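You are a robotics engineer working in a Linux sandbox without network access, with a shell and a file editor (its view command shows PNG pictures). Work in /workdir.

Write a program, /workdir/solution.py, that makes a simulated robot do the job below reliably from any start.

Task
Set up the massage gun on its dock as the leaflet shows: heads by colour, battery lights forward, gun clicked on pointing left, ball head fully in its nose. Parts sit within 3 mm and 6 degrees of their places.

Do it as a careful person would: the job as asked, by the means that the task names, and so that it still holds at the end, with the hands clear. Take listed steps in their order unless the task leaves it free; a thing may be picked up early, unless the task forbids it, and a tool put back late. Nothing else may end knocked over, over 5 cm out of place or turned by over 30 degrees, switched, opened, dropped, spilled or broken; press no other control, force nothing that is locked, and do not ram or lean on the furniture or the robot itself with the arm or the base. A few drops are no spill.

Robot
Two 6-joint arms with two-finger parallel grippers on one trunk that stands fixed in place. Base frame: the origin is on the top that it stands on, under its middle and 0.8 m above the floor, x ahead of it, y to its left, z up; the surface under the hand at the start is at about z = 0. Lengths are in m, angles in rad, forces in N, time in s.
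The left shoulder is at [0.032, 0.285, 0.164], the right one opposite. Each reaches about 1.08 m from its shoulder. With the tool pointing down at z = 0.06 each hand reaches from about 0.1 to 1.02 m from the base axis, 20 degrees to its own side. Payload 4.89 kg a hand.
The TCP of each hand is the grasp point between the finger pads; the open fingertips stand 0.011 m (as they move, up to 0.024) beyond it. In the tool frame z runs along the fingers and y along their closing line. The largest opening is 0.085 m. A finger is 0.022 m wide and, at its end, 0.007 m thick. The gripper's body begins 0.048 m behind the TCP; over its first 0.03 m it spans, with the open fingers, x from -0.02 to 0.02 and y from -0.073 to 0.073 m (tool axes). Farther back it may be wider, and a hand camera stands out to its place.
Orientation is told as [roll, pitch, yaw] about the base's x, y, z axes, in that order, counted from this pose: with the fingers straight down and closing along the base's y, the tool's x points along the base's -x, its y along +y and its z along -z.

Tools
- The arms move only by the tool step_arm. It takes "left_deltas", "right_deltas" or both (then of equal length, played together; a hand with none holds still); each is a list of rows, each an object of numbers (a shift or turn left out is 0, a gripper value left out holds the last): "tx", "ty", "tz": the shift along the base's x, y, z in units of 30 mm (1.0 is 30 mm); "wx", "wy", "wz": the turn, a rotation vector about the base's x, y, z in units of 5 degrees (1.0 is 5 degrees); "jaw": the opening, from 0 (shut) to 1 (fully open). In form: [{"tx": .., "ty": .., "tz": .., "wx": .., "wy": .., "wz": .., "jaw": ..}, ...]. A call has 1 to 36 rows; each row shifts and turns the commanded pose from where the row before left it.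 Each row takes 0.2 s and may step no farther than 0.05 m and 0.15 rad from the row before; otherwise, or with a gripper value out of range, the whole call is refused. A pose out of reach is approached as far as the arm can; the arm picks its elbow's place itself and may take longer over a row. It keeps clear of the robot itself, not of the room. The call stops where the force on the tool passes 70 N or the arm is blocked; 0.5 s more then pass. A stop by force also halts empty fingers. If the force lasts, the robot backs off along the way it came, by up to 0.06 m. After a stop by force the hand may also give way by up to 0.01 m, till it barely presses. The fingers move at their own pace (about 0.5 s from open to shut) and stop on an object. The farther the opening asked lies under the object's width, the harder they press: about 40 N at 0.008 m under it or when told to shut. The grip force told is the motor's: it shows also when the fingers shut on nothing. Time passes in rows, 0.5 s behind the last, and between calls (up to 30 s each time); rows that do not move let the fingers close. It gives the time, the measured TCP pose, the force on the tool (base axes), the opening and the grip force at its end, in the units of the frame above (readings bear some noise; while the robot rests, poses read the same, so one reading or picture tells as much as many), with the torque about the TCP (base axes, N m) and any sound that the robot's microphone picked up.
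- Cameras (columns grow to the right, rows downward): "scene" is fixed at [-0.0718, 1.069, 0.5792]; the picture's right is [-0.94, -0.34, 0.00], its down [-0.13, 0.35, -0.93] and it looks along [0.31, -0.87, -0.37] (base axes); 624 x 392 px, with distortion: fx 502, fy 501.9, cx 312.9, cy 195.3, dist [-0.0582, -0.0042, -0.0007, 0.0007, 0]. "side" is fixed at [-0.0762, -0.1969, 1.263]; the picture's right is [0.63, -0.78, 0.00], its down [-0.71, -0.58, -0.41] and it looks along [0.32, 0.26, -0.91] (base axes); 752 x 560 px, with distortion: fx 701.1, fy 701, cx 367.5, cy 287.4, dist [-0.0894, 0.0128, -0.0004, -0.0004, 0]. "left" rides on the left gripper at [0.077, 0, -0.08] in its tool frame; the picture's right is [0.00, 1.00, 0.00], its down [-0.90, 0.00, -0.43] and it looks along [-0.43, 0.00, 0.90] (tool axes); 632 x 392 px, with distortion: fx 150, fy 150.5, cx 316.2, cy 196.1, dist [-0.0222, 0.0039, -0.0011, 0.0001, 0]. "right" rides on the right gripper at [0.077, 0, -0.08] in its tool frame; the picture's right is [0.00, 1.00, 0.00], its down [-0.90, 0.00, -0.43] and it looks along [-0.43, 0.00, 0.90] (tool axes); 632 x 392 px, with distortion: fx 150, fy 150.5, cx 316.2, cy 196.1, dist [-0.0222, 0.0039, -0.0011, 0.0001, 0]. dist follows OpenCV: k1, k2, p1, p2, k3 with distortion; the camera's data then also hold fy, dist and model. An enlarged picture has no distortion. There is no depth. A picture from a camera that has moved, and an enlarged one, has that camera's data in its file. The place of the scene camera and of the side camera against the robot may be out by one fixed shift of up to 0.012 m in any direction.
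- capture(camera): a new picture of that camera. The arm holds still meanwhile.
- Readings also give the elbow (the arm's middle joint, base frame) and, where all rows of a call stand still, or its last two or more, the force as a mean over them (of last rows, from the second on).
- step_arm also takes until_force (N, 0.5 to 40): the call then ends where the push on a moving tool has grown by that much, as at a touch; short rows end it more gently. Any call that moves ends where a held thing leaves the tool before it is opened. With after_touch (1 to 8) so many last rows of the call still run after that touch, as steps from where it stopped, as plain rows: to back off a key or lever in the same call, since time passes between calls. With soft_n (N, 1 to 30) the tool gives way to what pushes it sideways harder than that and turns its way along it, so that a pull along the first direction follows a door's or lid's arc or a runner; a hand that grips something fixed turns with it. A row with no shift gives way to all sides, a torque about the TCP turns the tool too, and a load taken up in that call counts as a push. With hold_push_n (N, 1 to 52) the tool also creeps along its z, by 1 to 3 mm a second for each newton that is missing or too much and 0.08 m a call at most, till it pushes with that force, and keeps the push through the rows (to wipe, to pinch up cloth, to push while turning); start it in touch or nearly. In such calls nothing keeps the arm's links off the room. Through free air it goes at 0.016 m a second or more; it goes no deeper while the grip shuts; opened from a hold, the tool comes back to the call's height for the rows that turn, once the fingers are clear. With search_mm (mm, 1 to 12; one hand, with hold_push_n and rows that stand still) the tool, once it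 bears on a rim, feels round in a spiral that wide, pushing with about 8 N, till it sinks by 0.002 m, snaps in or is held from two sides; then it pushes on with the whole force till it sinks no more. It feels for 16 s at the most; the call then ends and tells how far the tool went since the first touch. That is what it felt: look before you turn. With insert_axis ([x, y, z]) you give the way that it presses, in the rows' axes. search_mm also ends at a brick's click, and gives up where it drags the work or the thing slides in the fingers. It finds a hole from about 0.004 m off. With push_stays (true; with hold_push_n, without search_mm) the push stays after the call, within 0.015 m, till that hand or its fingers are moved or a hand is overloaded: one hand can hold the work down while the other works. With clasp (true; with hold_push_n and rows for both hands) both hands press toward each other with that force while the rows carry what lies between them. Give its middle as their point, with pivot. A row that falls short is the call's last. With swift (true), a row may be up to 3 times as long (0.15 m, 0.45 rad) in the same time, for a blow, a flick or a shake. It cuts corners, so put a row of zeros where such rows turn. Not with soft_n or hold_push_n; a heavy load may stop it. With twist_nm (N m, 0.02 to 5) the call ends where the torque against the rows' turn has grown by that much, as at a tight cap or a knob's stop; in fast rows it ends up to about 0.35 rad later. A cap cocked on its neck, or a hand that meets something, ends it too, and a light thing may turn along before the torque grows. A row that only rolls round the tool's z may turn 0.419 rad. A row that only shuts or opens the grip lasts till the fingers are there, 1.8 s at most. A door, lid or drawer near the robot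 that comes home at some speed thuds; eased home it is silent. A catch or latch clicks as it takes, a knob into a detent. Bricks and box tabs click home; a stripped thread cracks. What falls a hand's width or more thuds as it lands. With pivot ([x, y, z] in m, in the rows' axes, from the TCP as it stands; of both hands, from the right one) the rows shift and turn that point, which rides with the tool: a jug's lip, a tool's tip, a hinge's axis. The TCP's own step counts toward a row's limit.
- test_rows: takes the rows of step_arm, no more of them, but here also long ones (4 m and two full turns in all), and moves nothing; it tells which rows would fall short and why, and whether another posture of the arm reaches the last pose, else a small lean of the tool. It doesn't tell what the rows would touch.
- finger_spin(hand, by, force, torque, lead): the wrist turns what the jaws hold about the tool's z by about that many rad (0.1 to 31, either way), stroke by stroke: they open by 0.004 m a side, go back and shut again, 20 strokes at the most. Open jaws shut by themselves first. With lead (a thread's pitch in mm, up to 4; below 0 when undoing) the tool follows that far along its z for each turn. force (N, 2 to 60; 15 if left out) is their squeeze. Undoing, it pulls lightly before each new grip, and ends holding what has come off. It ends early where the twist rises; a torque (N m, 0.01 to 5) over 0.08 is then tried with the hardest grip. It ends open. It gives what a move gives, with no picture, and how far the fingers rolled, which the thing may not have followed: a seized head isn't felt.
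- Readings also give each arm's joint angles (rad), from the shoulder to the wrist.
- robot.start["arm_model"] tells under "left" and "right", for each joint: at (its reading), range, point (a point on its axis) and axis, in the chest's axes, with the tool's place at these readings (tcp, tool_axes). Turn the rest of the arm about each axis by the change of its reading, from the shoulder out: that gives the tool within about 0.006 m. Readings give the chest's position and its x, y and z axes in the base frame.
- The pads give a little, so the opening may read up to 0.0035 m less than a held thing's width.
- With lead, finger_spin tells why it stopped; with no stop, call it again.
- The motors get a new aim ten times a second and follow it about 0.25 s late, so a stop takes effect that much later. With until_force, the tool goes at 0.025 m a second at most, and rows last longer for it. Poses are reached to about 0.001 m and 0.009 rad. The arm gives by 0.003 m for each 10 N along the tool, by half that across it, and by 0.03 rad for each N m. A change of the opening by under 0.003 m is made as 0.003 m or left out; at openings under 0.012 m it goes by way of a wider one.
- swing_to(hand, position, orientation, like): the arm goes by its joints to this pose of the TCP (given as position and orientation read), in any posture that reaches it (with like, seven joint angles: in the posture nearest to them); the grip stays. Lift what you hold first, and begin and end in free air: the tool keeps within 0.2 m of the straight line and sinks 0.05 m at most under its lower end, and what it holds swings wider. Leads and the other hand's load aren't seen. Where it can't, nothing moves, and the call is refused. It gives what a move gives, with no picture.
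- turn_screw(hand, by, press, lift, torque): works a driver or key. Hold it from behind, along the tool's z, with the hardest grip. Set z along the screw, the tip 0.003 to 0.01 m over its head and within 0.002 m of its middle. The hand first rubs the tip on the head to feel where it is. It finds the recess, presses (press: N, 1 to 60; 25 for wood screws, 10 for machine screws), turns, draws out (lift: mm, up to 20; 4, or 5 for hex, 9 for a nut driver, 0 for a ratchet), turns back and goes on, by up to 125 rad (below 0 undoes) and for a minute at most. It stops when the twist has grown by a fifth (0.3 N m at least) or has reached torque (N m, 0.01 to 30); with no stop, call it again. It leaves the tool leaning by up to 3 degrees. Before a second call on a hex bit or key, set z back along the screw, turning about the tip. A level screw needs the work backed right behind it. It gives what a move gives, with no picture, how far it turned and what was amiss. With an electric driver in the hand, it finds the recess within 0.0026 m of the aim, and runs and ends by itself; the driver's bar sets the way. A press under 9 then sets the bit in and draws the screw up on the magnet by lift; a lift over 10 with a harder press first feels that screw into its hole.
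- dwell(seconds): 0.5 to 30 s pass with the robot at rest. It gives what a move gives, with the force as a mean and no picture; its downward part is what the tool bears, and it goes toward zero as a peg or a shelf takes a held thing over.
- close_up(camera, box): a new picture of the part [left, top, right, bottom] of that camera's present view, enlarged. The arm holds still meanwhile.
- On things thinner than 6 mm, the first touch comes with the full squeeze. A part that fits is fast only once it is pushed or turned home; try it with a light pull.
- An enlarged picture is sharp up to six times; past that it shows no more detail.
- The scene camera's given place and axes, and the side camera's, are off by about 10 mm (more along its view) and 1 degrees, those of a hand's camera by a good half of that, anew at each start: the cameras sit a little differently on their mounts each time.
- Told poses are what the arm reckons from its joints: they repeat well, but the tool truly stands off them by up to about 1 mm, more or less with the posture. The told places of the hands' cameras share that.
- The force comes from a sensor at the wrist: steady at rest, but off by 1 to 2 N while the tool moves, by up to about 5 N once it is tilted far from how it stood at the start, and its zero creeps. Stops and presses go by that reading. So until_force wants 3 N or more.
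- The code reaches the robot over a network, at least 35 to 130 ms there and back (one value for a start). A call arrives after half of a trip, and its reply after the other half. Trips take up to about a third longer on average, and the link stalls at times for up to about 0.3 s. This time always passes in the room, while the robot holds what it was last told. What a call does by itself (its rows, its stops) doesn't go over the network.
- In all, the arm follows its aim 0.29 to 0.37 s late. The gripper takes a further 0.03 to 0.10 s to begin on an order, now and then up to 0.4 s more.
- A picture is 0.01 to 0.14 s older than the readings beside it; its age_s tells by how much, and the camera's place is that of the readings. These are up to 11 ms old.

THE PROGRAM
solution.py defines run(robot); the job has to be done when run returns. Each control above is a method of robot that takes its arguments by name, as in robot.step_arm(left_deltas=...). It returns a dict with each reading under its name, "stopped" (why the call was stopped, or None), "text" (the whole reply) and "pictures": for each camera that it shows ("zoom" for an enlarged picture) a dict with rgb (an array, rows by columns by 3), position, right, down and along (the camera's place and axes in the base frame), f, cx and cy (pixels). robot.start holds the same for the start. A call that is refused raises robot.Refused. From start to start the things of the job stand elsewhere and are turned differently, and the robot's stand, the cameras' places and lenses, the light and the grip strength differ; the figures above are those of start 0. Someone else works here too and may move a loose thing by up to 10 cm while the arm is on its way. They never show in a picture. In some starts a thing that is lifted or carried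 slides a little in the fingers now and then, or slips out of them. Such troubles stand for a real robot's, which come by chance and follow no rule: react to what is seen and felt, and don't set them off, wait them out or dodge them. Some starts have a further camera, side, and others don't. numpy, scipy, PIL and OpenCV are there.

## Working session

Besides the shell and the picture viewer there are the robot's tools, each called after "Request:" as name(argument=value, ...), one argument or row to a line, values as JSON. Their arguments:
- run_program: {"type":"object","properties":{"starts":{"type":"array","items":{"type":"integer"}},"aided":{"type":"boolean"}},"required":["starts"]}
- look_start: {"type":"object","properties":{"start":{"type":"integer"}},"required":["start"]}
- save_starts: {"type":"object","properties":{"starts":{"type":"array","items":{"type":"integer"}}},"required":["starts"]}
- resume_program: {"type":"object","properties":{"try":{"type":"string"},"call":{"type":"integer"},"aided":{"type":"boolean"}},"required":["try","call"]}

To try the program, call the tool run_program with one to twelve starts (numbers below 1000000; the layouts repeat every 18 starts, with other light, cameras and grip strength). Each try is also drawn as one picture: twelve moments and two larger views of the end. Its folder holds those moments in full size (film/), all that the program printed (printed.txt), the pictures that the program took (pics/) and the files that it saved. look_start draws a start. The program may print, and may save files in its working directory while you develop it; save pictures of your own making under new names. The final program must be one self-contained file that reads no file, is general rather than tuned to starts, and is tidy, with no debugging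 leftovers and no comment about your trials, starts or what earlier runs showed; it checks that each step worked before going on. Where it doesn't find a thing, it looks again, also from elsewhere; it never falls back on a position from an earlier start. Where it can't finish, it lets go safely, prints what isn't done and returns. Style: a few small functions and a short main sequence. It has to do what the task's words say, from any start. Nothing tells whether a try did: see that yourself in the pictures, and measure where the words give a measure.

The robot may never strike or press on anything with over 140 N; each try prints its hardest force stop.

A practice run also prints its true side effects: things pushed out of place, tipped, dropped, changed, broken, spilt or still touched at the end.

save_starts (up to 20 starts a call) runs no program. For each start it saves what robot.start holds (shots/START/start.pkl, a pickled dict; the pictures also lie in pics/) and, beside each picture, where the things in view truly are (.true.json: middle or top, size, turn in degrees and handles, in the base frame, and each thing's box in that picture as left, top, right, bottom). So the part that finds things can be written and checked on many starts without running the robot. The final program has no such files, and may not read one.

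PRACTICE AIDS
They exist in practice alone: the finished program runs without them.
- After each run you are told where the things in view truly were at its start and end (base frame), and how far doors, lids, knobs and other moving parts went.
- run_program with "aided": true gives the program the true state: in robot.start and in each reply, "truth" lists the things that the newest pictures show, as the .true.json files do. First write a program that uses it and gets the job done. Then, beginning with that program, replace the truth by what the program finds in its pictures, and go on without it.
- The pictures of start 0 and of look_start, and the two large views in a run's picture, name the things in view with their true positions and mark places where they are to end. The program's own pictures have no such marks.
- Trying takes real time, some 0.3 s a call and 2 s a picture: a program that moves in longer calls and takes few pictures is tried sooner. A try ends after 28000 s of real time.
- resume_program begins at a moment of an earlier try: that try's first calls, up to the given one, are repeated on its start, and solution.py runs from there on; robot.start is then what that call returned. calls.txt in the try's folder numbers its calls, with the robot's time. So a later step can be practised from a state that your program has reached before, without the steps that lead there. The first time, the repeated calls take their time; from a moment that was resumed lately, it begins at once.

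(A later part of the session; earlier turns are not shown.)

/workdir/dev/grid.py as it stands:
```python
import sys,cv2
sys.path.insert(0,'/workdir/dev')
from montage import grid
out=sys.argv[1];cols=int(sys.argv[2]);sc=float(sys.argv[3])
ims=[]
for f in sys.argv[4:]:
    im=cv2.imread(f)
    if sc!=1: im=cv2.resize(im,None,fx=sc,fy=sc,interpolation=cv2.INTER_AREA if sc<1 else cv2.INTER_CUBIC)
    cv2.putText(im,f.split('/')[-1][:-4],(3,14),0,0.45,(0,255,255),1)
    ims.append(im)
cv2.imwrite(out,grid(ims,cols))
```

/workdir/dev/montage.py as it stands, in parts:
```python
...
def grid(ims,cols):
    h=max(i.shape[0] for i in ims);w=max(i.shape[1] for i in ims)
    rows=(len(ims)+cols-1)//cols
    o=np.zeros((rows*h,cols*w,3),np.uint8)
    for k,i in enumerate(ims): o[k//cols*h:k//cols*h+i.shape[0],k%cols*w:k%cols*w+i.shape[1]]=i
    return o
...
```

```bash
cd /workdir; python3 - <<'E'
import pickle,json,glob,os
for s in sorted(map(int,os.listdir('shots'))):
    st=pickle.load(open(f'shots/{s}/start.pkl','rb'))
    th={}
    for f in glob.glob(f'shots/{s}/pics/*.true.json'):
        for t in json.load(open(f))['things']: th[t['name']]=t
    p=st['pictures']
    print(s,s%18,list(p),st['left_position'],st['right_position'],p['scene']['position'],p['left']['f'],p['left']['rgb'].shape,p['scene']['f'], th['battery pack']['centre'],th['battery pack']['yaw'],th['massage gun']['centre'])
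E
```

```text
0 0 ['scene', 'right', 'left', 'side'] [0.5293, 0.1869, 0.3318] [0.5164, -0.2193, 0.2785] [-0.0718  1.069   0.5792] 150.0 (392, 632, 3) 502.0 [0.34, 0.255, 0.059] 38.0 [0.278, -0.182, 0.053]
1 1 ['scene', 'right', 'left', 'side'] [0.5145, 0.2236, 0.3485] [0.5797, -0.1977, 0.3019] [0.4253 0.8307 0.4072] 150.0 (392, 632, 3) 502.0 [0.362, 0.258, 0.059] 59.0 [0.278, -0.182, 0.053]
2 2 ['scene', 'right', 'left', 'side'] [0.5496, 0.1116, 0.2626] [0.4777, -0.2936, 0.3319] [0.0324 0.6908 0.3731] 150.0 (392, 632, 3) 502.0 [0.313, 0.245, 0.059] -107.0 [0.319, -0.31, 0.032]
3 3 ['scene', 'right', 'left', 'side'] [0.474, -0.0327, 0.2868] [0.4405, -0.5036, 0.2771] [-0.0289  0.5733  0.4367] 150.0 (392, 632, 3) 499.2 [0.395, 0.149, 0.059] -166.0 [0.278, -0.332, 0.053]
4 4 ['scene', 'right', 'left', 'side'] [0.5392, 0.1541, 0.3058] [0.499, -0.256, 0.2886] [-0.1381  1.0258  0.5076] 150.0 (392, 632, 3) 502.0 [0.448, 0.267, 0.059] -1.0 [0.278, -0.232, 0.053]
5 5 ['scene', 'right', 'left', 'side'] [0.4742, -0.0258, 0.27] [0.427, -0.5241, 0.3199] [-0.0388  0.5771  0.3889] 150.0 (392, 632, 3) 502.0 [0.331, 0.128, 0.059] 151.0 [0.328, -0.36, 0.032]
6 6 ['scene', 'right', 'left', 'side'] [0.387, -0.0335, 0.3529] [0.3934, -0.488, 0.3118] [ 0.2912 -0.9447  0.4845] 150.0 (392, 632, 3) 502.0 [0.452, 0.116, 0.059] -33.0 [0.278, -0.382, 0.053]
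7 7 ['scene', 'right', 'left', 'side'] [0.5568, 0.0696, 0.3159] [0.4477, -0.3388, 0.2826] [ 0.0798 -0.7963  0.3366] 150.0 (392, 632, 3) 502.0 [0.303, 0.233, 0.059] -4.0 [0.278, -0.282, 0.053]
8 8 ['scene', 'right', 'left', 'side'] [0.5506, 0.1078, 0.3069] [0.4691, -0.3878, 0.3247] [-0.0231  0.6473  0.4223] 150.0 (392, 632, 3) 502.0 [0.308, 0.221, 0.059] 57.0 [0.337, -0.304, 0.032]
9 9 ['scene', 'right', 'left', 'side'] [0.5587, 0.0511, 0.285] [0.4774, -0.2942, 0.3327] [-0.1234  0.972   0.5796] 150.0 (392, 632, 3) 502.0 [0.343, 0.275, 0.053] -100.0 [0.352, -0.307, 0.032]
10 10 ['scene', 'right', 'left', 'side'] [0.5564, 0.2523, 0.2594] [0.4978, -0.2588, 0.2817] [ 0.0763 -0.6649  0.5165] 150.0 (392, 632, 3) 502.0 [0.315, 0.243, 0.059] -32.0 [0.278, -0.182, 0.053]
11 11 ['scene', 'right', 'left', 'side'] [0.557, 0.0652, 0.2812] [0.4761, -0.2964, 0.2785] [0.0749 0.6621 0.3387] 150.0 (392, 632, 3) 490.1 [0.425, 0.198, 0.059] 114.0 [0.251, -0.274, 0.032]
12 12 ['scene', 'right', 'left', 'side'] [0.3873, -0.0262, 0.3402] [0.3508, -0.4375, 0.258] [0.1007 0.5677 0.5082] 150.0 (392, 632, 3) 502.0 [0.452, 0.105, 0.059] 99.0 [0.257, -0.369, 0.032]
13 13 ['scene', 'right', 'left', 'side'] [0.4665, 0.0888, 0.3476] [0.4717, -0.3034, 0.3249] [0.0905 0.7298 0.4226] 150.0 (392, 632, 3) 500.9 [0.314, 0.179, 0.059] -125.0 [0.349, -0.238, 0.032]
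14 14 ['scene', 'right', 'left', 'side'] [0.5196, 0.2116, 0.3179] [0.5247, -0.1982, 0.3542] [0.0581 0.7818 0.4923] 150.0 (392, 632, 3) 493.7 [0.316, 0.257, 0.059] 121.0 [0.278, -0.182, 0.053]
15 15 ['scene', 'right', 'left', 'side'] [0.5576, 0.0625, 0.3224] [0.447, -0.3991, 0.3442] [ 0.0873 -0.8202  0.4559] 150.0 (392, 632, 3) 502.0 [0.402, 0.211, 0.059] -18.0 [0.278, -0.282, 0.053]
16 16 ['scene', 'right', 'left', 'side'] [0.5369, 0.1631, 0.3361] [0.5061, -0.242, 0.2796] [-0.0032  0.6689  0.4306] 150.0 (392, 632, 3) 501.2 [0.38, 0.269, 0.059] 24.0 [0.355, -0.246, 0.032]
17 17 ['scene', 'right', 'left', 'side'] [0.5601, 0.0273, 0.3533] [0.5066, -0.3268, 0.3474] [ 0.0882 -0.8326  0.3279] 150.0 (392, 632, 3) 482.8 [0.4, 0.209, 0.059] -179.0 [0.249, -0.319, 0.032]
18 0 ['scene', 'right', 'left', 'side'] [0.5548, 0.3111, 0.2759] [0.535, -0.1682, 0.3153] [0.1333 0.7874 0.492 ] 150.0 (392, 632, 3) 502.0 [0.34, 0.255, 0.059] 38.0 [0.278, -0.182, 0.053]
19 1 ['scene', 'right', 'left', 'side'] [0.5454, 0.2719, 0.27] [0.5136, -0.2236, 0.3201] [ 0.1091 -0.7261  0.3204] 150.0 (392, 632, 3) 502.0 [0.362, 0.258, 0.059] 59.0 [0.278, -0.182, 0.053]
20 2 ['scene', 'right', 'left', 'side'] [0.5486, 0.1161, 0.2803] [0.4692, -0.3085, 0.3411] [0.0696 0.6895 0.4215] 150.0 (392, 632, 3) 502.0 [0.313, 0.245, 0.059] -107.0 [0.319, -0.31, 0.032]
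23 5 ['scene', 'right', 'left', 'side'] [0.5607, 0.0203, 0.3085] [0.5402, -0.5246, 0.3563] [-0.1204  0.9327  0.5171] 150.0 (392, 632, 3) 502.0 [0.331, 0.128, 0.059] 151.0 [0.328, -0.36, 0.032]
27 9 ['scene', 'right', 'left', 'side'] [0.5574, 0.0631, 0.3389] [0.4859, -0.3412, 0.3006] [0.0573 0.7049 0.4065] 150.0 (392, 632, 3) 502.0 [0.343, 0.275, 0.053] -100.0 [0.352, -0.307, 0.032]
33 15 ['scene', 'right', 'left', 'side'] [0.4666, 0.0874, 0.361] [0.4627, -0.3177, 0.359] [ 0.0477 -0.7978  0.38  ] 150.0 (392, 632, 3) 502.0 [0.402, 0.211, 0.059] -18.0 [0.278, -0.282, 0.053]
45 9 ['scene', 'right', 'left', 'side'] [0.5583, 0.0569, 0.2897] [0.5784, -0.5253, 0.3141] [-0.0022  0.7025  0.5801] 150.0 (392, 632, 3) 481.8 [0.343, 0.275, 0.053] -100.0 [0.352, -0.307, 0.032]
51 15 ['scene', 'right', 'left', 'side'] [0.5541, 0.088, 0.3047] [0.4679, -0.3663, 0.3175] [0.0141 0.6136 0.5118] 150.0 (392, 632, 3) 481.4 [0.402, 0.211, 0.059] -18.0 [0.278, -0.282, 0.053]
63 9 ['scene', 'right', 'left', 'side'] [0.555, 0.0785, 0.2856] [0.4619, -0.319, 0.2825] [0.0335 0.6832 0.4524] 150.0 (392, 632, 3) 502.0 [0.343, 0.275, 0.053] -100.0 [0.352, -0.307, 0.032]
69 15 ['scene', 'right', 'left', 'side'] [0.5456, 0.1308, 0.3156] [0.4587, -0.3234, 0.2573] [ 0.0961 -0.7547  0.3995] 150.0 (392, 632, 3) 500.2 [0.402, 0.211, 0.059] -18.0 [0.278, -0.282, 0.053]
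1005 15 ['scene', 'right', 'left', 'side'] [0.6031, 0.1312, 0.3] [0.4772, -0.2941, 0.3272] [-0.0588 -0.6584  0.4788] 150.0 (392, 632, 3) 502.0 [0.402, 0.211, 0.059] -18.0 [0.278, -0.282, 0.053]
2013 15 ['scene', 'right', 'left', 'side'] [0.463, 0.1045, 0.3632] [0.4567, -0.3258, 0.2767] [ 0.0999 -0.7674  0.4491] 150.0 (392, 632, 3) 502.0 [0.402, 0.211, 0.059] -18.0 [0.278, -0.282, 0.053]
50007 3 ['scene', 'right', 'left', 'side'] [0.5604, 0.0228, 0.3527] [0.3657, -0.4252, 0.3205] [0.449  0.5972 0.4041] 150.0 (392, 632, 3) 480.9 [0.395, 0.149, 0.059] -166.0 [0.278, -0.332, 0.053]
```

```bash
cd /workdir
cat > solution.py <<'E'
import numpy as np, cv2, time, pickle
from scipy.spatial.transform import Rotation as Rot
R0=np.diag([-1.,1,-1])
def run(robot):
    st={'r':robot.start}
    def pose(h):
        r=st['r']; return np.array(r[h+'_position']), Rot.from_euler('xyz',r[h+'_orientation']).as_matrix()@R0
    def move(h,p,R,jaw=None):
        p0,Ra=pose(h); d=np.array(p)-p0; w=Rot.from_matrix(R@Ra.T).as_rotvec()
        n=int(max(np.linalg.norm(d)/0.04,np.linalg.norm(w)/0.13))+1
        row=dict(zip(['tx','ty','tz','wx','wy','wz'],map(float,np.r_[d/0.03/n,np.degrees(w)/5/n])))
        if jaw is not None: row['jaw']=jaw
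        t=time.time()
        r=robot.step_arm(**{h+'_deltas':[row]*n+[{}]}); st['r']=r
        print('move',h,np.round(p,4),r[h+'_position'],r[h+'_orientation'],r['stopped'],round(time.time()-t,2),r['clock'],list(r.get('pictures',{})),r[h+'_joint angles'])
        return r
    def ori(yaw,rx=0,ry=0): return Rot.from_rotvec(np.radians([rx,ry,0])).as_matrix()@Rot.from_euler('z',yaw,degrees=True).as_matrix()@R0
    r=move('left',[0.4,0.15,0.32],ori(0)); print(r['text']); print(r.keys())
    print(robot.test_rows(left_deltas=[{'tx':-3,'tz':-3}])['text'])
    print(robot.test_rows(left_deltas=[{'tx':-13,'ty':-5,'tz':-3}]))
    shots=[]
    def snap(h,c,size):
        t=time.time()
        p,R=pose(h)
        cp=p+R@[0.077,0,-0.08]; A=np.array([[0,1,0],[-0.903,0,-0.4297],[-0.4297,0,0.903]])@R.T
        q=A@(np.array(c)-cp); u=150*q[:2]/q[2]+[316,196]; s=150*size/q[2]
        b=[int(u[0]-s*1.6),int(u[1]-s),int(u[0]+s*1.6),int(u[1]+s)]
        b=[max(b[0],0),max(b[1],0),min(b[2],632),min(b[3],392)]
        z=robot.close_up(camera=h,box=b)
        print(b,round(time.time()-t,2),z['text'],{k:v for k,v in z['pictures']['zoom'].items() if k!='rgb'})
        shots.append((h,st['r'][h+'_position'],st['r'][h+'_orientation'],z['pictures']['zoom']))
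    D=np.array([0.28,-0.01,0.035])
    for yaw,rx,ry,off in [(0,0,0,[0.05,0,0.17]),(0,0,20,[0.08,0,0.12]),(90,0,0,[0,0.05,0.17]),(-90,0,0,[0,-0.05,0.17]),(0,0,-20,[-0.0,0,0.15]),(0,0,0,[0.05,0,0.3])]:
        move('left',D+off,ori(yaw,rx,ry))
        snap('left',D,0.1)
    t=time.time();c=robot.capture(camera='left');print(time.time()-t,c['text'],c.keys())
    pickle.dump(shots,open('shots.pkl','wb'))
E
```

```text
(no output)
```

Request:
run_program(
  starts=[4],
)

```text
start 4: the program ran to its end; ended at 19 s after 16 calls; force stops 0; side effects: none; picture: runs/005_start4/film.png
truly, at the start (base frame, m): flat massage head middle [0.395, -0.028, 0.037], turned -90.0 degrees; bullet massage head middle [0.395, 0.138, 0.047], turned -90.0 degrees; fork massage head middle [0.395, -0.138, 0.047], turned -90.0 degrees; wedge massage head middle [0.395, 0.082, 0.046], turned -90.0 degrees; cushion massage head middle [0.395, -0.083, 0.041], turned -90.0 degrees; spiked massage head middle [0.395, 0.027, 0.041], turned -90.0 degrees; battery pack middle [0.448, 0.267, 0.059], turned -1.0 degrees; ball massage head middle [0.25, 0.231, 0.029], turned -90.0 degrees; massage gun middle [0.278, -0.232, 0.053], turned 0.0 degrees; mat spray trigger middle [0.41, -0.369, 0.18], turned to -0.0 degrees (shut 0.0, open 20.0); foam roller middle [0.58, -0.41, 0.165], turned 0.0 degrees; mat spray middle [0.44, -0.365, 0.112], turned 8.0 degrees; massage gun leaflet middle [0.568, 0.0, 0.133], turned -90.0 degrees; sponge middle [0.325, -0.375, 0.016]; add key middle [0.231, -0.355, 0.059], slid to -0.0 (shut 0.0, open 0.002); start key middle [0.231, -0.395, 0.059], slid to -0.0 (shut 0.0, open 0.002)
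truly, at the end (base frame, m): flat massage head middle [0.395, -0.028, 0.037], turned -90.0 degrees; bullet massage head middle [0.395, 0.138, 0.047], turned -90.0 degrees; fork massage head middle [0.395, -0.138, 0.047], turned -90.0 degrees; wedge massage head middle [0.395, 0.082, 0.046], turned -90.0 degrees; cushion massage head middle [0.395, -0.083, 0.041], turned -90.0 degrees; spiked massage head middle [0.395, 0.027, 0.041], turned -90.0 degrees; battery pack middle [0.448, 0.267, 0.059], turned -1.0 degrees; ball massage head middle [0.25, 0.231, 0.029], turned -90.0 degrees; massage gun middle [0.278, -0.232, 0.053], turned 0.0 degrees; mat spray trigger middle [0.41, -0.369, 0.18], turned to -0.0 degrees (shut 0.0, open 20.0); foam roller middle [0.58, -0.41, 0.165], turned 0.0 degrees; mat spray middle [0.44, -0.365, 0.112], turned 8.0 degrees; charging dock middle [0.265, 0.0, 0.026], turned -90.0 degrees; massage gun work board middle [0.32, 0.0, 0.016], turned -90.0 degrees; massage gun leaflet middle [0.568, 0.0, 0.133], turned -90.0 degrees; sponge middle [0.325, -0.375, 0.016]
truly, parts that move: mat spray trigger turns from 0 (shut) to 20 (open) degrees: -0 at the start, -0 to -0 on the way, -0 at the end; add key slides from 0 (shut) to 2 (open) mm: -0 at the start, -0 to -0 on the way, -0 at the end; start key slides from 0 (shut) to 2 (open) mm: -0 at the start, -0 to -0 on the way, -0 at the end; middle bench drawer slides from 0 (shut) to 360 (open) mm: 0 at the start, 0 to 0 on the way, 0 at the end
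e-01, -8.000e-04,  4.304e-01]), 'along': array([ 4.304e-01,  1.000e-04, -9.026e-01]), 'f': 457.3, 'cx': 319.7, 'cy': 358.6, 'age_s': 0.048}
move left [ 0.36  -0.01   0.155] [0.3608, -0.0108, 0.1551] [-0.002, 0.351, -0.001] None 1.2 5.8 [] [0.607, 0.258, 0.0, 1.744, 1.712, 1.372, 0.578]
[206, 88, 427, 226] 0.65 2.79 times; it has an f, cx and cy of its own {'position': array([ 0.3156, -0.0108,  0.2563]), 'right': array([ 0.0021,  1.    , -0.0021]), 'down': array([ 0.9955, -0.0018,  0.0954]), 'along': array([ 0.0954, -0.0023, -0.9955]), 'f': 418.1, 'cx': 315.2, 'cy': 305.0, 'age_s': 0.041}
move left [0.28  0.04  0.205] [0.28, 0.0404, 0.2043] [0.0, 0.0, 1.571] None 2.65 9.4 [] [0.735, -0.113, 0.0, 2.051, 1.936, 1.571, 2.306]
[214, 79, 417, 206] 0.52 3.02 times; it has an f, cx and cy of its own {'position': array([ 0.28  , -0.0367,  0.2839]), 'right': array([-1.0e+00,  1.3e-03,  2.0e-04]), 'down': array([0.0013, 0.9026, 0.4304]), 'along': array([ 4.000e-04,  4.304e-01, -9.026e-01]), 'f': 453.7, 'cx': 318.2, 'cy': 358.8, 'age_s': 0.034}
move left [ 0.28  -0.06   0.205] [0.2814, 0.0181, 0.2039] [0.007, -0.007, 2.291] None 1.62 11.7 [] [0.768, -0.061, 0.0, 2.0, 1.934, 1.564, 3.06]
[230, 101, 423, 222] 0.6 3.18 times; it has an f, cx and cy of its own {'position': array([ 0.3325, -0.0399,  0.2833]), 'right': array([-0.7516, -0.6596,  0.0073]), 'down': array([-0.5913,  0.6784,  0.4359]), 'along': array([-0.2925,  0.3233, -0.8999]), 'f': 477.4, 'cx': 282.2, 'cy': 305.9, 'age_s': 0.018}
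move left [ 0.28  -0.01   0.185] [0.2795, -0.0108, 0.1843] [0.002, -0.344, 0.0] None 3.26 16.4 [] [0.962, -0.01, 0.0, 2.108, 2.299, 1.852, 0.932]
[202, 74, 430, 217] 0.5 2.68 times; it has an f, cx and cy of its own {'position': array([ 0.1797, -0.0114,  0.2334]), 'right': array([1.e-04, 1.e+00, 1.e-03]), 'down': array([ 0.7042, -0.0008,  0.71  ]), 'along': array([ 7.100e-01,  6.000e-04, -7.042e-01]), 'f': 402.3, 'cx': 316.5, 'cy': 332.6, 'age_s': 0.041}
move left [ 0.33  -0.01   0.335] [0.3301, -0.0102, 0.3354] [-0.004, 0.0, 0.0] None 1.35 18.2 [] [0.742, -0.007, 0.0, 1.607, 1.604, 1.569, 0.742]
[248, 94, 384, 179] 0.61 4.54 times; it has an f, cx and cy of its own {'position': array([ 0.2528, -0.0099,  0.4149]), 'right': array([ 0.0014,  1.    , -0.0024]), 'down': array([ 9.024e-01, -2.000e-04,  4.309e-01]), 'along': array([ 0.4309, -0.0028, -0.9024]), 'f': 680.7, 'cx': 316.9, 'cy': 466.6, 'age_s': 0.025}
0.5676107406616211 taken dict_keys(['stopped', 'text', 'taken', 'pictures'])
```

```bash
cd /workdir; head -c 5000 runs/005_start4/printed.txt; ls runs/005_start4 runs/005_start4/pics; python3 dev/grid.py view/a.png 3 1 runs/005_start4/pics/*zoom.png
```

```text
move left [0.4  0.15 0.32] [0.3999, 0.15, 0.3198] [0.0, 0.0, 0.0] None 1.45 1.7 [] [0.358, -0.187, 0.0, 1.808, 1.623, 1.571, 0.358]
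clock: 1.7
left_position: [0.3999, 0.15, 0.3198]
left_orientation: [0.0, 0.0, 0.0]
left_contact_force: [0.2, -0.2, -0.5]
left_moment: [0.05, 0.02, -0.01]
left_width: 0.0851
left_gripper_force: 0.1
left_joint angles: [0.358, -0.187, 0.0, 1.808, 1.623, 1.571, 0.358]
left_elbow: [-0.0161, 0.441, 0.582]
right_position: [0.4989, -0.2557, 0.2885]
right_orientation: [0.002, -0.002, 0.0]
right_contact_force: [-0.2, 0.0, 0.1]
right_moment: [-0.01, -0.03, 0.01]
right_width: 0.0851
right_gripper_force: 0.0
right_joint angles: [0.066, -0.093, 0.0, 1.808, 1.717, 1.569, 0.066]
right_elbow: [0.021, -0.416, 0.5871]
left joints allow a turn about the tool's z of: [3.316, -2.618]
chest position: [-0.0002, -0.0002, 0.1641]
chest axes: [[1.0, 0.0001, 0.0], [-0.0001, 1.0, 0.0], [0.0, 0.0, 1.0]]
dict_keys(['stopped', 'text', 'clock', 'left_position', 'left_orientation', 'left_contact_force', 'left_moment', 'left_width', 'left_gripper_force', 'left_joint angles', 'left_elbow', 'right_position', 'right_orientation', 'right_contact_force', 'right_moment', 'right_width', 'right_gripper_force', 'right_joint angles', 'right_elbow', "left joints allow a turn about the tool's z of", 'chest position', 'chest axes', 'pictures'])
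every row is in reach
{'stopped': None, 'text': "left hand would fall short: row 1 (row 1: the arm would meet the robot's body; short by 0.052 m and 0.0 rad; no clear posture reaches the last pose from here; it does with the tool turned by [-0.524, 0.0, 0.0] rad about the base axes)", 'left hand would fall short': "row 1 (row 1: the arm would meet the robot's body; short by 0.052 m and 0.0 rad; no clear posture reaches the last pose from here; it does with the tool turned by [-0.524, 0.0, 0.0] rad about the base axes)", 'pictures': {}}
move left [ 0.33  -0.01   0.205] [0.3298, -0.0095, 0.2053] [0.0, 0.0, 0.0] None 1.7 4.1 [] [0.744, 0.056, 0.0, 1.883, 1.937, 1.571, 0.742]
[214, 80, 416, 206] 0.57 3.05 times; it has an f, cx and cy of its own {'position': array([ 0.2527, -0.01  ,  0.2851]), 'right': array([7.e-04, 1.e+00, 5.e-04]), 'down': array([ 9.026e-01, -8.000e-04,  4.304e-01]), 'along': array([ 4.304e-01,  1.000e-04, -9.026e-01]), 'f': 457.3, 'cx': 319.7, 'cy': 358.6, 'age_s': 0.048}
move left [ 0.36  -0.01   0.155] [0.3608, -0.0108, 0.1551] [-0.002, 0.351, -0.001] None 1.2 5.8 [] [0.607, 0.258, 0.0, 1.744, 1.712, 1.372, 0.578]
[206, 88, 427, 226] 0.65 2.79 times; it has an f, cx and cy of its own {'position': array([ 0.3156, -0.0108,  0.2563]), 'right': array([ 0.0021,  1.    , -0.0021]), 'down': array([ 0.9955, -0.0018,  0.0954]), 'along': array([ 0.0954, -0.0023, -0.9955]), 'f': 418.1, 'cx': 315.2, 'cy': 305.0, 'age_s': 0.041}
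move left [0.28  0.04  0.205] [0.28, 0.0404, 0.2043] [0.0, 0.0, 1.571] None 2.65 9.4 [] [0.735, -0.113, 0.0, 2.051, 1.936, 1.571, 2.306]
[214, 79, 417, 206] 0.52 3.02 times; it has an f, cx and cy of its own {'position': array([ 0.28  , -0.0367,  0.2839]), 'right': array([-1.0e+00,  1.3e-03,  2.0e-04]), 'down': array([0.0013, 0.9026, 0.4304]), 'along': array([ 4.000e-04,  4.304e-01, -9.026e-01]), 'f': 453.7, 'cx': 318.2, 'cy': 358.8, 'age_s': 0.034}
move left [ 0.28  -0.06   0.205] [0.2814, 0.0181, 0.2039] [0.007, -0.007, 2.291] None 1.62 11.7 [] [0.768, -0.061, 0.0, 2.0, 1.934, 1.564, 3.06]
[230, 101, 423, 222] 0.6 3.18 times; it has an f, cx and cy of its own {'position': array([ 0.3325, -0.0399,  0.2833]), 'right': array([-0.7516, -0.6596,  0.0073]), 'down': array([-0.5913,  0.6784,  0.4359]), 'along': array([-0.2925,  0.3233, -0.8999]), 'f': 477.4, 'cx': 282.2, 'cy': 305.9, 'age_s': 0.018}
move left [ 0.28  -0.01   0.185] [0.2795, -0.0108, 0.1843] [0.002, -0.344, 0.0] None 3.26 16.4 [] [0.962, -0.01, 0.0, 2.108, 2.299, 1.852, 0.932]
[202, 74, 430, 217] 0.5 2.68 times; it has an f, cx and cy of its own {'position': array([ 0.1797, -0.0114,  0.2334]), 'right': array([1.e-04, 1.e+00, 1.e-03]), 'down': array([ 0.7042, -0.0008,  0.71  ]), 'along': array([ 7.100e-01,  6.000e-04, -7.042e-01]), 'f': 402.3, 'cx': 316.5, 'cy': 332.6, 'age_s': 0.041}
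move left [ 0.33  -0.01   0.335] [0.3301, -0.0102, 0.3354] [-0.004, 0.0, 0.0] None 1.35 18.2 [] [0.742, -0.007, 0.0, 1.607, 1.604, 1.569, 0.742]
[248, 94, 384, 179] 0.61 4.54 times; it has an f, cx and cy of its own {'position': array([ 0.2528, -0.0099,  0.4149]), 'right': array([ 0.0014,  1.    , -0.0024]), 'down': array([ 9.024e-01, -2.000e-04,  4.309e-01]), 'along': array([ 0.4309, -0.0028, -0.9024]), 'f': 680.7, 'cx': 316.9, 'cy': 466.6, 'age_s': 0.025}
0.5676107406616211 taken dict_keys(['stopped', 'text', 'taken', 'pictures'])
runs/005_start4:
calls.txt
film
film.png
pics
printed.txt
shots.pkl
solution.py

runs/005_start4/pics:
000_left.json
000_left.png
000_right.json
000_right.png
000_scene.json
000_scene.png
000_side.json
000_side.png
005_zoom.json
005_zoom.png
008_zoom.json
008_zoom.png
010_zoom.json
010_zoom.png
013_zoom.json
013_zoom.png
015_zoom.json
015_zoom.png
018_zoom.json
018_zoom.png
019_left.json
019_left.png
```

View /workdir/view/a.png

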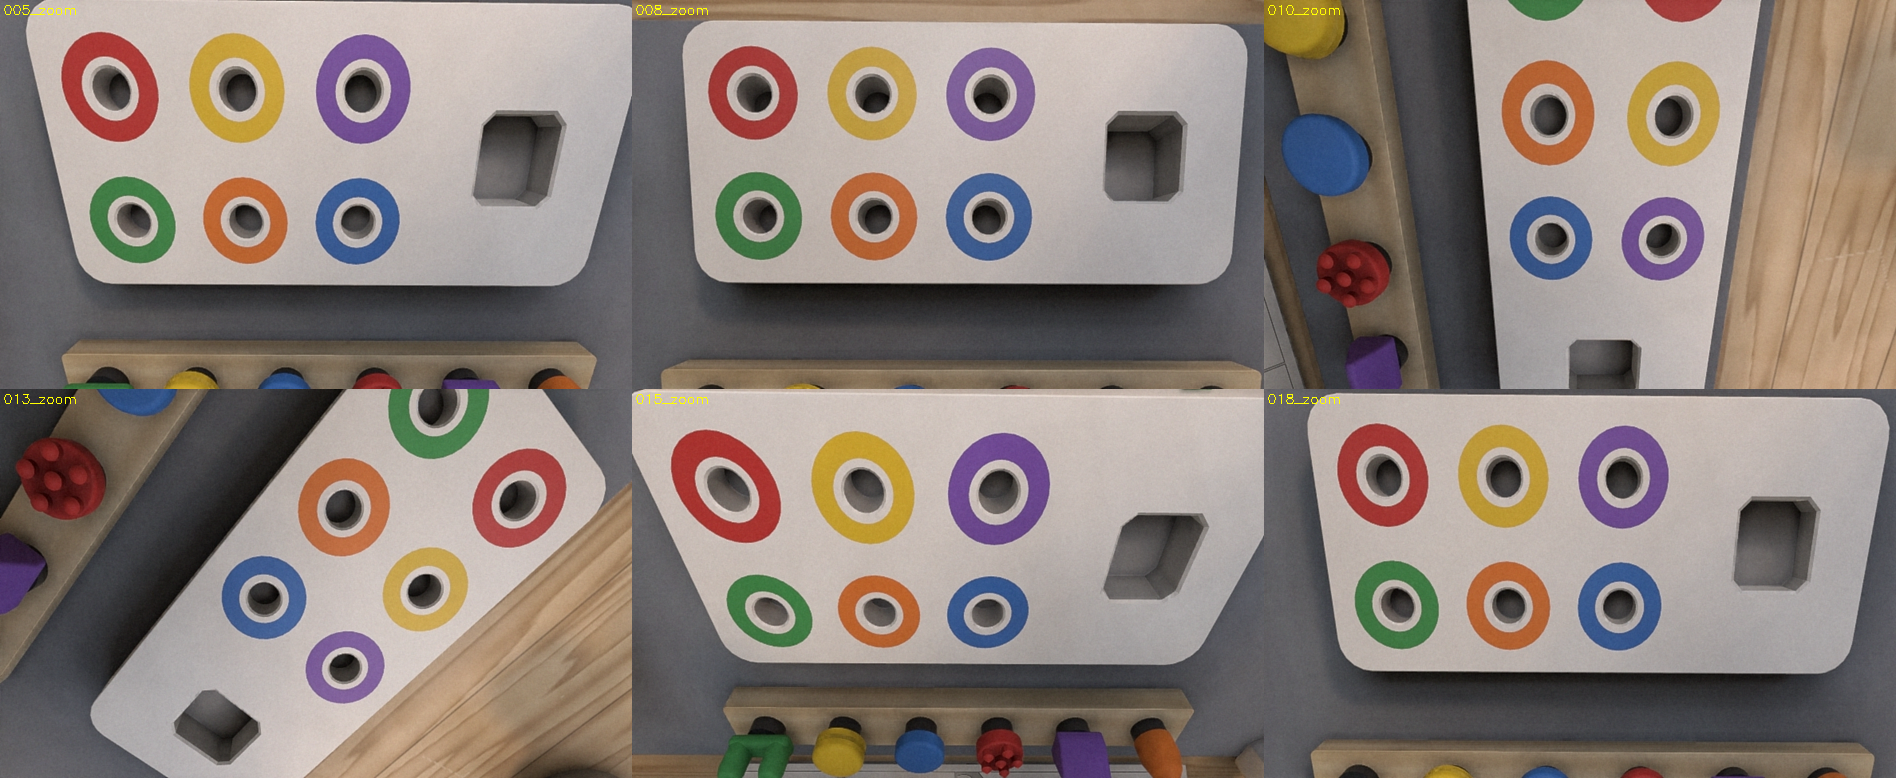

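```bash
cd /workdir
cat > dev/basic.py <<'E'
import numpy as np, cv2, time, pickle
from scipy.spatial.transform import Rotation as Rot
R0=np.diag([-1.,1,-1])
def ori(yaw,rx=0,ry=0): return Rot.from_rotvec(np.radians([rx,ry,0])).as_matrix()@Rot.from_euler('z',yaw,degrees=True).as_matrix()@R0
class Dev:
    def __init__(s,robot):
        s.robot=robot; s.r=robot.start; s.shots=[]
        s.cmd={h:np.r_[s.r[h+'_position'],0,0,0.] for h in('left','right')}
    def pose(s,h):
        return np.array(s.r[h+'_position']), Rot.from_euler('xyz',s.r[h+'_orientation']).as_matrix()@R0
    def move(s,h,p,a=(0,0,0),jaw=None,quiet=False,step=0.04,**kw):
        t=np.r_[p,a].astype(float); c=s.cmd[h]
        n=int(max(np.linalg.norm(t[:3]-c[:3])/step,np.linalg.norm(t[3:]-c[3:])/7.5))+1
        rows=[];pp,pR=c[:3],ori(*c[3:])
        for k in range(1,n+1):
            x=c+(t-c)*k/n; R=ori(*x[3:]); w=Rot.from_matrix(R@pR.T).as_rotvec()
            row=dict(zip(['tx','ty','tz','wx','wy','wz'],map(float,np.r_[(x[:3]-pp)/0.03,np.degrees(w)/5])))
            if jaw is not None: row['jaw']=jaw
            rows.append(row); pp,pR=x[:3],R
        rows.append({})
        for k in range(0,len(rows),36):
            r=s.r=s.robot.step_arm(**{h+'_deltas':rows[k:k+36]},**kw)
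        s.cmd[h]=t
        if r['stopped']: s.cmd[h][:3]=r[h+'_position']
        if not quiet or r['stopped']: print('move',h,np.round(p,4),r[h+'_position'],r[h+'_orientation'],r['stopped'],r['clock'],r[h+'_contact_force'],r[h+'_width'])
        return r
    def snap(s,h,c,size,tag=''):
        p,R=s.pose(h)
        cp=p+R@[0.077,0,-0.08]; A=np.array([[0,1,0],[-0.903,0,-0.4297],[-0.4297,0,0.903]])@R.T
        q=A@(np.array(c)-cp); u=150*q[:2]/q[2]+[316,196]; k=150*size/q[2]
        b=[int(u[0]-k*1.6),int(u[1]-k),int(u[0]+k*1.6),int(u[1]+k)]
        b=[max(b[0],0),max(b[1],0),min(b[2],632),min(b[3],392)]
        z=s.robot.close_up(camera=h,box=b)
        s.shots.append(dict(hand=h,tag=tag,box=b,pos=s.r[h+'_position'],ori=s.r[h+'_orientation'],width=s.r[h+'_width'],pic=z['pictures']['zoom'],truth=z.get('truth')))
    def look(s,h,c,a,dist,size,tag=''):
        R=ori(*a); along=R@[-0.43,0,0.903]; d=R@[0.0,0,1]
        cp=np.array(c)-dist*d
        s.move(h,cp-R@[0.077,0,-0.08],a,quiet=True); s.snap(h,c,size,tag)
    def save(s): pickle.dump(s.shots,open('shots.pkl','wb'))
E
cat dev/basic.py > solution.py; cat >> solution.py <<'E'
def run(robot):
    d=Dev(robot)
    d.move('right',[0.45,-0.3,0.36]); d.move('right',[0.4,-0.55,0.36])
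    d.move('left',[0.4,0.15,0.32])
    for i in range(3):
        r=robot.dwell(seconds=0.5); print(r['left_position'],r['left_orientation'],r['left_joint angles'],robot.capture(camera='left')['pictures']['left']['position'])
    D=np.array([0.265,-0.03,0.042])
    for a,dist in [((0,0,0),0.2),((0,0,25),0.2),((0,0,-25),0.2),((60,0,0),0.25),((-90,0,0),0.25),((-170,0,0),0.25),((0,25,0),0.2),((0,-25,0),0.2)]:
        d.look('left',D,a,dist,0.09,'dock')
    print(d.cmd['left'],d.r['left_position'],d.r['left_orientation'])
    for a,dist in [((0,0,0),0.15),((0,0,-30),0.15),((0,30,0),0.15)]:
        d.look('left',[0.265,0.07,0.042],a,dist,0.04,'well')
    d.move('left',[0.3,0.1,0.25])
    for a,dist in [((0,0,0),0.17),((0,0,-35),0.17),((-90,30,0),0.17)]:
        d.look('left',[0.25,0.231,0.029],a,dist,0.035,'ball')
    d.move('left',[0.3,0.2,0.25])
    for a,dist in [((0,0,0),0.22),((0,0,-45),0.22),((0,25,-35),0.22)]:
        d.look('left',[0.448,0.267,0.07],a,dist,0.07,'battery')
    d.move('left',[0.3,0.1,0.25])
    for y in (0.11,0.0,-0.11):
        for a,dist in [((0,0,0),0.18),((0,0,-40),0.2)]:
            d.look('left',[0.395,y,0.05],a,dist,0.04,'heads')
    d.move('left',[0.35,-0.1,0.25])
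    for a,dist in [((0,0,0),0.2),((-90,-40,0),0.2),((-90,-40,10),0.2),((0,0,-25),0.2)]:
        d.look('left',[0.278,-0.232,0.06],a,dist,0.06,'gun')
    d.move('left',[0.35,0.0,0.3])
    print(d.cmd['left'],d.r['left_position'],d.r['left_orientation'])
    d.save()
E
```

```text
(no output)
```

Request:
run_program(
  starts=[4],
  aided=true,
)

```text
start 4: the program ran to its end; ended at 93 s after 68 calls; force stops 0; side effects: none; picture: runs/006_start4/film.png
truly, at the start (base frame, m): flat massage head middle [0.395, -0.028, 0.037], turned -90.0 degrees; bullet massage head middle [0.395, 0.138, 0.047], turned -90.0 degrees; fork massage head middle [0.395, -0.138, 0.047], turned -90.0 degrees; wedge massage head middle [0.395, 0.082, 0.046], turned -90.0 degrees; cushion massage head middle [0.395, -0.083, 0.041], turned -90.0 degrees; spiked massage head middle [0.395, 0.027, 0.041], turned -90.0 degrees; battery pack middle [0.448, 0.267, 0.059], turned -1.0 degrees; ball massage head middle [0.25, 0.231, 0.029], turned -90.0 degrees; massage gun middle [0.278, -0.232, 0.053], turned 0.0 degrees; mat spray trigger middle [0.41, -0.369, 0.18], turned to -0.0 degrees (shut 0.0, open 20.0); foam roller middle [0.58, -0.41, 0.165], turned 0.0 degrees; mat spray middle [0.44, -0.365, 0.112], turned 8.0 degrees; massage gun leaflet middle [0.568, 0.0, 0.133], turned -90.0 degrees; sponge middle [0.325, -0.375, 0.016]; add key middle [0.231, -0.355, 0.059], slid to -0.0 (shut 0.0, open 0.002); start key middle [0.231, -0.395, 0.059], slid to -0.0 (shut 0.0, open 0.002)
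truly, at the end (base frame, m): flat massage head middle [0.395, -0.028, 0.037], turned -90.0 degrees; bullet massage head middle [0.395, 0.138, 0.047], turned -90.0 degrees; fork massage head middle [0.395, -0.138, 0.047], turned -90.0 degrees; wedge massage head middle [0.395, 0.082, 0.046], turned -90.0 degrees; cushion massage head middle [0.395, -0.083, 0.041], turned -90.0 degrees; spiked massage head middle [0.395, 0.027, 0.041], turned -90.0 degrees; battery pack middle [0.448, 0.267, 0.059], turned -1.0 degrees; ball massage head middle [0.25, 0.231, 0.029], turned -90.0 degrees; massage gun middle [0.278, -0.232, 0.053], turned 0.0 degrees; mat spray trigger middle [0.41, -0.369, 0.18], turned to -0.0 degrees (shut 0.0, open 20.0); charging dock middle [0.265, 0.0, 0.026], turned -90.0 degrees; massage gun work board middle [0.32, 0.0, 0.016], turned -90.0 degrees; massage gun leaflet middle [0.568, 0.0, 0.133], turned -90.0 degrees; foam roller middle [0.58, -0.41, 0.165], turned 0.0 degrees; mat spray middle [0.44, -0.365, 0.112], turned 8.0 degrees; stretch strap middle [0.381, -0.549, 0.019], its own corners [[0.218, -0.515, 0.002], [0.411, -0.57, 0.001], [0.411, -0.57, 0.041], [0.218, -0.475, 0.002]], 21% lying open
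truly, parts that move: mat spray trigger turns from 0 (shut) to 20 (open) degrees: -0 at the start, -0 to -0 on the way, -0 at the end; add key slides from 0 (shut) to 2 (open) mm: -0 at the start, -0 to -0 on the way, -0 at the end; start key slides from 0 (shut) to 2 (open) mm: -0 at the start, -0 to -0 on the way, -0 at the end; middle bench drawer slides from 0 (shut) to 360 (open) mm: 0 at the start, 0 to 0 on the way, 0 at the end; clear key slides from 0 (shut) to 2 (open) mm: -0 at the start, -0 to -0 on the way, -0 at the end
move right [ 0.45 -0.3   0.36] [0.4498, -0.3, 0.3599] [0.002, -0.002, 0.0] None 1.6 [0.3, 0.1, -0.2] 0.0851
move right [ 0.4  -0.55  0.36] [0.4008, -0.5503, 0.3601] [0.002, -0.002, 0.0] None 3.9 [0.0, 0.5, 0.1] 0.0851
move left [0.4  0.15 0.32] [0.4, 0.1503, 0.3196] [0.0, 0.0, 0.0] None 5.6 [0.7, -0.3, -0.6] 0.0851
[0.4, 0.1502, 0.3195] [0.0, 0.0, 0.0] [0.356, -0.187, 0.0, 1.808, 1.621, 1.571, 0.356] [0.3228 0.15   0.3994]
[0.4, 0.1502, 0.3195] [0.0, 0.0, 0.0] [0.356, -0.187, 0.0, 1.808, 1.621, 1.571, 0.356] [0.3228 0.15   0.3994]
[0.3999, 0.1502, 0.3195] [0.0, 0.0, 0.0] [0.356, -0.187, 0.0, 1.808, 1.621, 1.571, 0.356] [0.3228 0.15   0.3994]
[ 3.42000000e-01  2.07141914e-02  1.50756934e-01  0.00000000e+00
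 -2.50000000e+01  0.00000000e+00] [0.3423, 0.0223, 0.1498] [-0.44, 0.003, -0.002]
move left [0.3  0.1  0.25] [0.3001, 0.1019, 0.2496] [-0.002, -0.002, 0.0] None 44.0 [0.5, -0.5, -0.9] 0.0851
move left [0.3  0.2  0.25] [0.3077, 0.2014, 0.2463] [-0.004, 0.075, 0.002] None 55.5 [-0.5, -0.5, -1.0] 0.0851
move left [0.3  0.1  0.25] [0.3076, 0.1015, 0.2457] [0.0, 0.075, -0.002] None 64.3 [0.2, -0.3, -0.3] 0.0851
move left [ 0.35 -0.1   0.25] [0.3565, -0.0974, 0.2468] [-0.003, 0.078, 0.0] None 79.9 [0.4, -0.6, -0.4] 0.0851
move left [0.35 0.   0.3 ] [0.3576, 0.0014, 0.2954] [-0.005, 0.081, 0.0] None 93.3 [0.0, -0.5, 0.0] 0.0851
[0.35 0.   0.3  0.   0.   0.  ] [0.3576, 0.0014, 0.2954] [-0.005, 0.081, 0.0]
```

```bash
cd /workdir; python3 dev/grid.py view/a.png 3 1 $(ls runs/006_start4/pics/*zoom.png | sed -n '9,20p');  python3 dev/grid.py view/b.png 3 1 $(ls runs/006_start4/pics/*zoom.png | sed -n '21,30p'); python3 - <<'E'
import pickle
S=pickle.load(open('runs/006_start4/shots.pkl','rb'))
for s in S: print(s['tag'],s['box'],s['pos'],s['ori'],s['pic']['f'],s['pic']['rgb'].shape)
for t in S[0]['truth']: print(t)
E
```

```text
dock [195, 50, 435, 199] [0.3415, -0.0294, 0.1615] [0.002, 0.0, 0.0] 384.5 (389, 632, 3)
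dock [195, 50, 435, 199] [0.3856, -0.0297, 0.1178] [0.002, 0.44, 0.0] 384.5 (389, 632, 3)
dock [196, 50, 435, 199] [0.2839, -0.0297, 0.1835] [0.0, -0.436, -0.001] 384.5 (389, 632, 3)
dock [220, 64, 412, 183] [0.3039, 0.0368, 0.2123] [-0.002, -0.003, 1.047] 482.8 (389, 632, 3)
dock [219, 65, 410, 184] [0.266, -0.1062, 0.2122] [0.002, 0.0, -1.573] 483.1 (389, 632, 3)
dock [221, 65, 412, 185] [0.1898, -0.0421, 0.2117] [0.0, 0.0, -2.969] 479.1 (389, 632, 3)
dock [194, 49, 435, 200] [0.3415, -0.0786, 0.1497] [0.438, 0.0, 0.002] 379.3 (389, 632, 3)
dock [195, 50, 434, 199] [0.3423, 0.0223, 0.1498] [-0.44, 0.003, -0.002] 384.5 (389, 632, 3)
well [242, 80, 384, 169] [0.3419, 0.0718, 0.1112] [0.003, 0.0, -0.001] 647.1 (389, 632, 3)
well [243, 81, 384, 169] [0.2964, 0.072, 0.1406] [-0.003, -0.52, 0.002] 655.0 (389, 632, 3)
well [243, 79, 386, 169] [0.342, 0.0366, 0.1015] [0.52, 0.002, -0.002] 640.0 (389, 632, 3)
ball [259, 90, 369, 159] [0.3266, 0.2328, 0.1186] [-0.002, -0.002, 0.0] 837.1 (389, 632, 3)
ball [259, 92, 369, 161] [0.2696, 0.2332, 0.1427] [-0.003, -0.534, 0.002] 837.1 (389, 632, 3)
ball [254, 98, 361, 164] [0.2584, 0.1211, 0.0645] [0.002, 0.602, -1.567] 875.0 (389, 632, 3)
battery [231, 74, 397, 178] [0.533, 0.2695, 0.2062] [-0.004, 0.075, 0.0] 553.4 (389, 632, 3)
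battery [231, 78, 398, 183] [0.4107, 0.269, 0.2197] [-0.005, -0.709, 0.002] 548.6 (389, 632, 3)
battery [232, 77, 401, 182] [0.4412, 0.2036, 0.211] [0.473, -0.523, -0.11] 548.6 (389, 632, 3)
heads [255, 87, 372, 161] [0.4797, 0.1118, 0.1455] [0.0, 0.077, -0.002] 779.9 (389, 632, 3)
heads [261, 96, 366, 162] [0.3839, 0.1121, 0.1878] [0.002, -0.621, 0.0] 876.1 (389, 632, 3)
heads [256, 88, 373, 161] [0.4792, 0.0021, 0.1455] [-0.002, 0.077, 0.005] 790.5 (389, 632, 3)
heads [261, 96, 367, 163] [0.3841, 0.0021, 0.1871] [-0.005, -0.623, 0.005] 863.1 (389, 632, 3)
heads [255, 89, 372, 162] [0.4786, -0.1078, 0.1458] [0.001, 0.079, 0.002] 790.5 (389, 632, 3)
heads [261, 97, 367, 163] [0.3843, -0.1077, 0.1874] [-0.005, -0.616, 0.004] 876.1 (389, 632, 3)
gun [235, 78, 392, 176] [0.3616, -0.2297, 0.1761] [-0.002, 0.078, 0.0] 588.0 (389, 632, 3)
gun [234, 89, 386, 184] [0.2852, -0.2114, 0.1972] [-0.002, -0.622, -1.569] 608.1 (389, 632, 3)
gun [234, 89, 385, 183] [0.3085, -0.2112, 0.1957] [-0.198, -0.621, -1.508] 614.0 (389, 632, 3)
gun [234, 79, 393, 178] [0.3046, -0.2299, 0.1965] [0.002, -0.356, 0.002] 582.1 (389, 632, 3)
{'name': 'flat massage head', 'centre': [0.395, -0.028, 0.037], 'size': [0.034, 0.034, 0.048], 'yaw': -90.0, 'tilt': 0, 'foot_top_z': [0.013, 0.061]}
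{'name': 'bullet massage head', 'centre': [0.395, 0.138, 0.047], 'size': [0.025, 0.025, 0.068], 'yaw': -90.0, 'tilt': 0, 'foot_top_z': [0.013, 0.081]}
{'name': 'fork massage head', 'centre': [0.395, -0.138, 0.047], 'size': [0.042, 0.023, 0.067], 'yaw': -90.0, 'tilt': 0, 'foot_top_z': [0.013, 0.08]}
{'name': 'wedge massage head', 'centre': [0.395, 0.082, 0.046], 'size': [0.032, 0.023, 0.066], 'yaw': -90.0, 'tilt': 0, 'foot_top_z': [0.013, 0.079]}
{'name': 'cushion massage head', 'centre': [0.395, -0.083, 0.041], 'size': [0.034, 0.034, 0.056], 'yaw': -90.0, 'tilt': 0, 'foot_top_z': [0.013, 0.069]}
{'name': 'spiked massage head', 'centre': [0.395, 0.027, 0.041], 'size': [0.032, 0.032, 0.055], 'yaw': -90.0, 'tilt': 0, 'foot_top_z': [0.013, 0.068]}
{'name': 'battery pack', 'centre': [0.448, 0.267, 0.059], 'size': [0.036, 0.04, 0.1], 'yaw': -1.0, 'tilt': 0, 'foot_top_z': [0.009, 0.109]}
{'name': 'ball massage head', 'centre': [0.25, 0.231, 0.029], 'size': [0.036, 0.036, 0.064], 'yaw': -90.0, 'tilt': 90, 'foot_top_z': [0.011, 0.047]}
{'name': 'massage gun', 'centre': [0.278, -0.232, 0.053], 'size': [0.128, 0.048, 0.088], 'yaw': 0.0, 'tilt': 0, 'foot_top_z': [0.009, 0.097]}
{'name': 'massage gun work board', 'centre': [0.32, 0.0, 0.016], 'size': [0.6, 0.27, 0.031], 'yaw': -90.0, 'tilt': 0, 'foot_top_z': [0.0, 0.031]}
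{'name': 'charging dock', 'centre': [0.265, 0.0, 0.026], 'size': [0.27, 0.124, 0.034], 'yaw': -90.0, 'tilt': 0, 'foot_top_z': [0.009, 0.043]}
{'name': 'massage gun leaflet', 'centre': [0.568, 0.0, 0.133], 'size': [0.42, 0.193, 0.265], 'yaw': -90.0, 'tilt': 0, 'foot_top_z': [0.0, 0.265]}
{'name': 'mat spray trigger', 'centre': [0.41, -0.369, 0.18], 'handles': [[0.403, -0.37, 0.175]], 'moves': 'turns', 'axis': [0.14, -0.99, 0.0], 'pivot': [0.414, -0.369, 0.203], 'now': -0.0, 'shut_open': [0.0, 20.0]}
{'name': 'foam roller', 'centre': [0.58, -0.41, 0.165], 'size': [0.139, 0.139, 0.33], 'yaw': 0.0, 'tilt': 0, 'foot_top_z': [0.0, 0.33]}
{'name': 'mat spray', 'centre': [0.44, -0.365, 0.112], 'size': [0.099, 0.052, 0.225], 'yaw': 8.0, 'tilt': 0, 'foot_top_z': [0.0, 0.225]}
{'name': 'stretch strap', 'centre': [0.381, -0.549, 0.019], 'corners': [[0.218, -0.475, 0.002], [0.218, -0.515, 0.002], [0.423, -0.6, 0.001], [0.431, -0.521, 0.001]], 'top_z': 0.041, 'own_corners': [[0.218, -0.515, 0.002], [0.411, -0.57, 0.001], [0.411, -0.57, 0.041], [0.218, -0.475, 0.002]], 'lies_open': 0.21}
```

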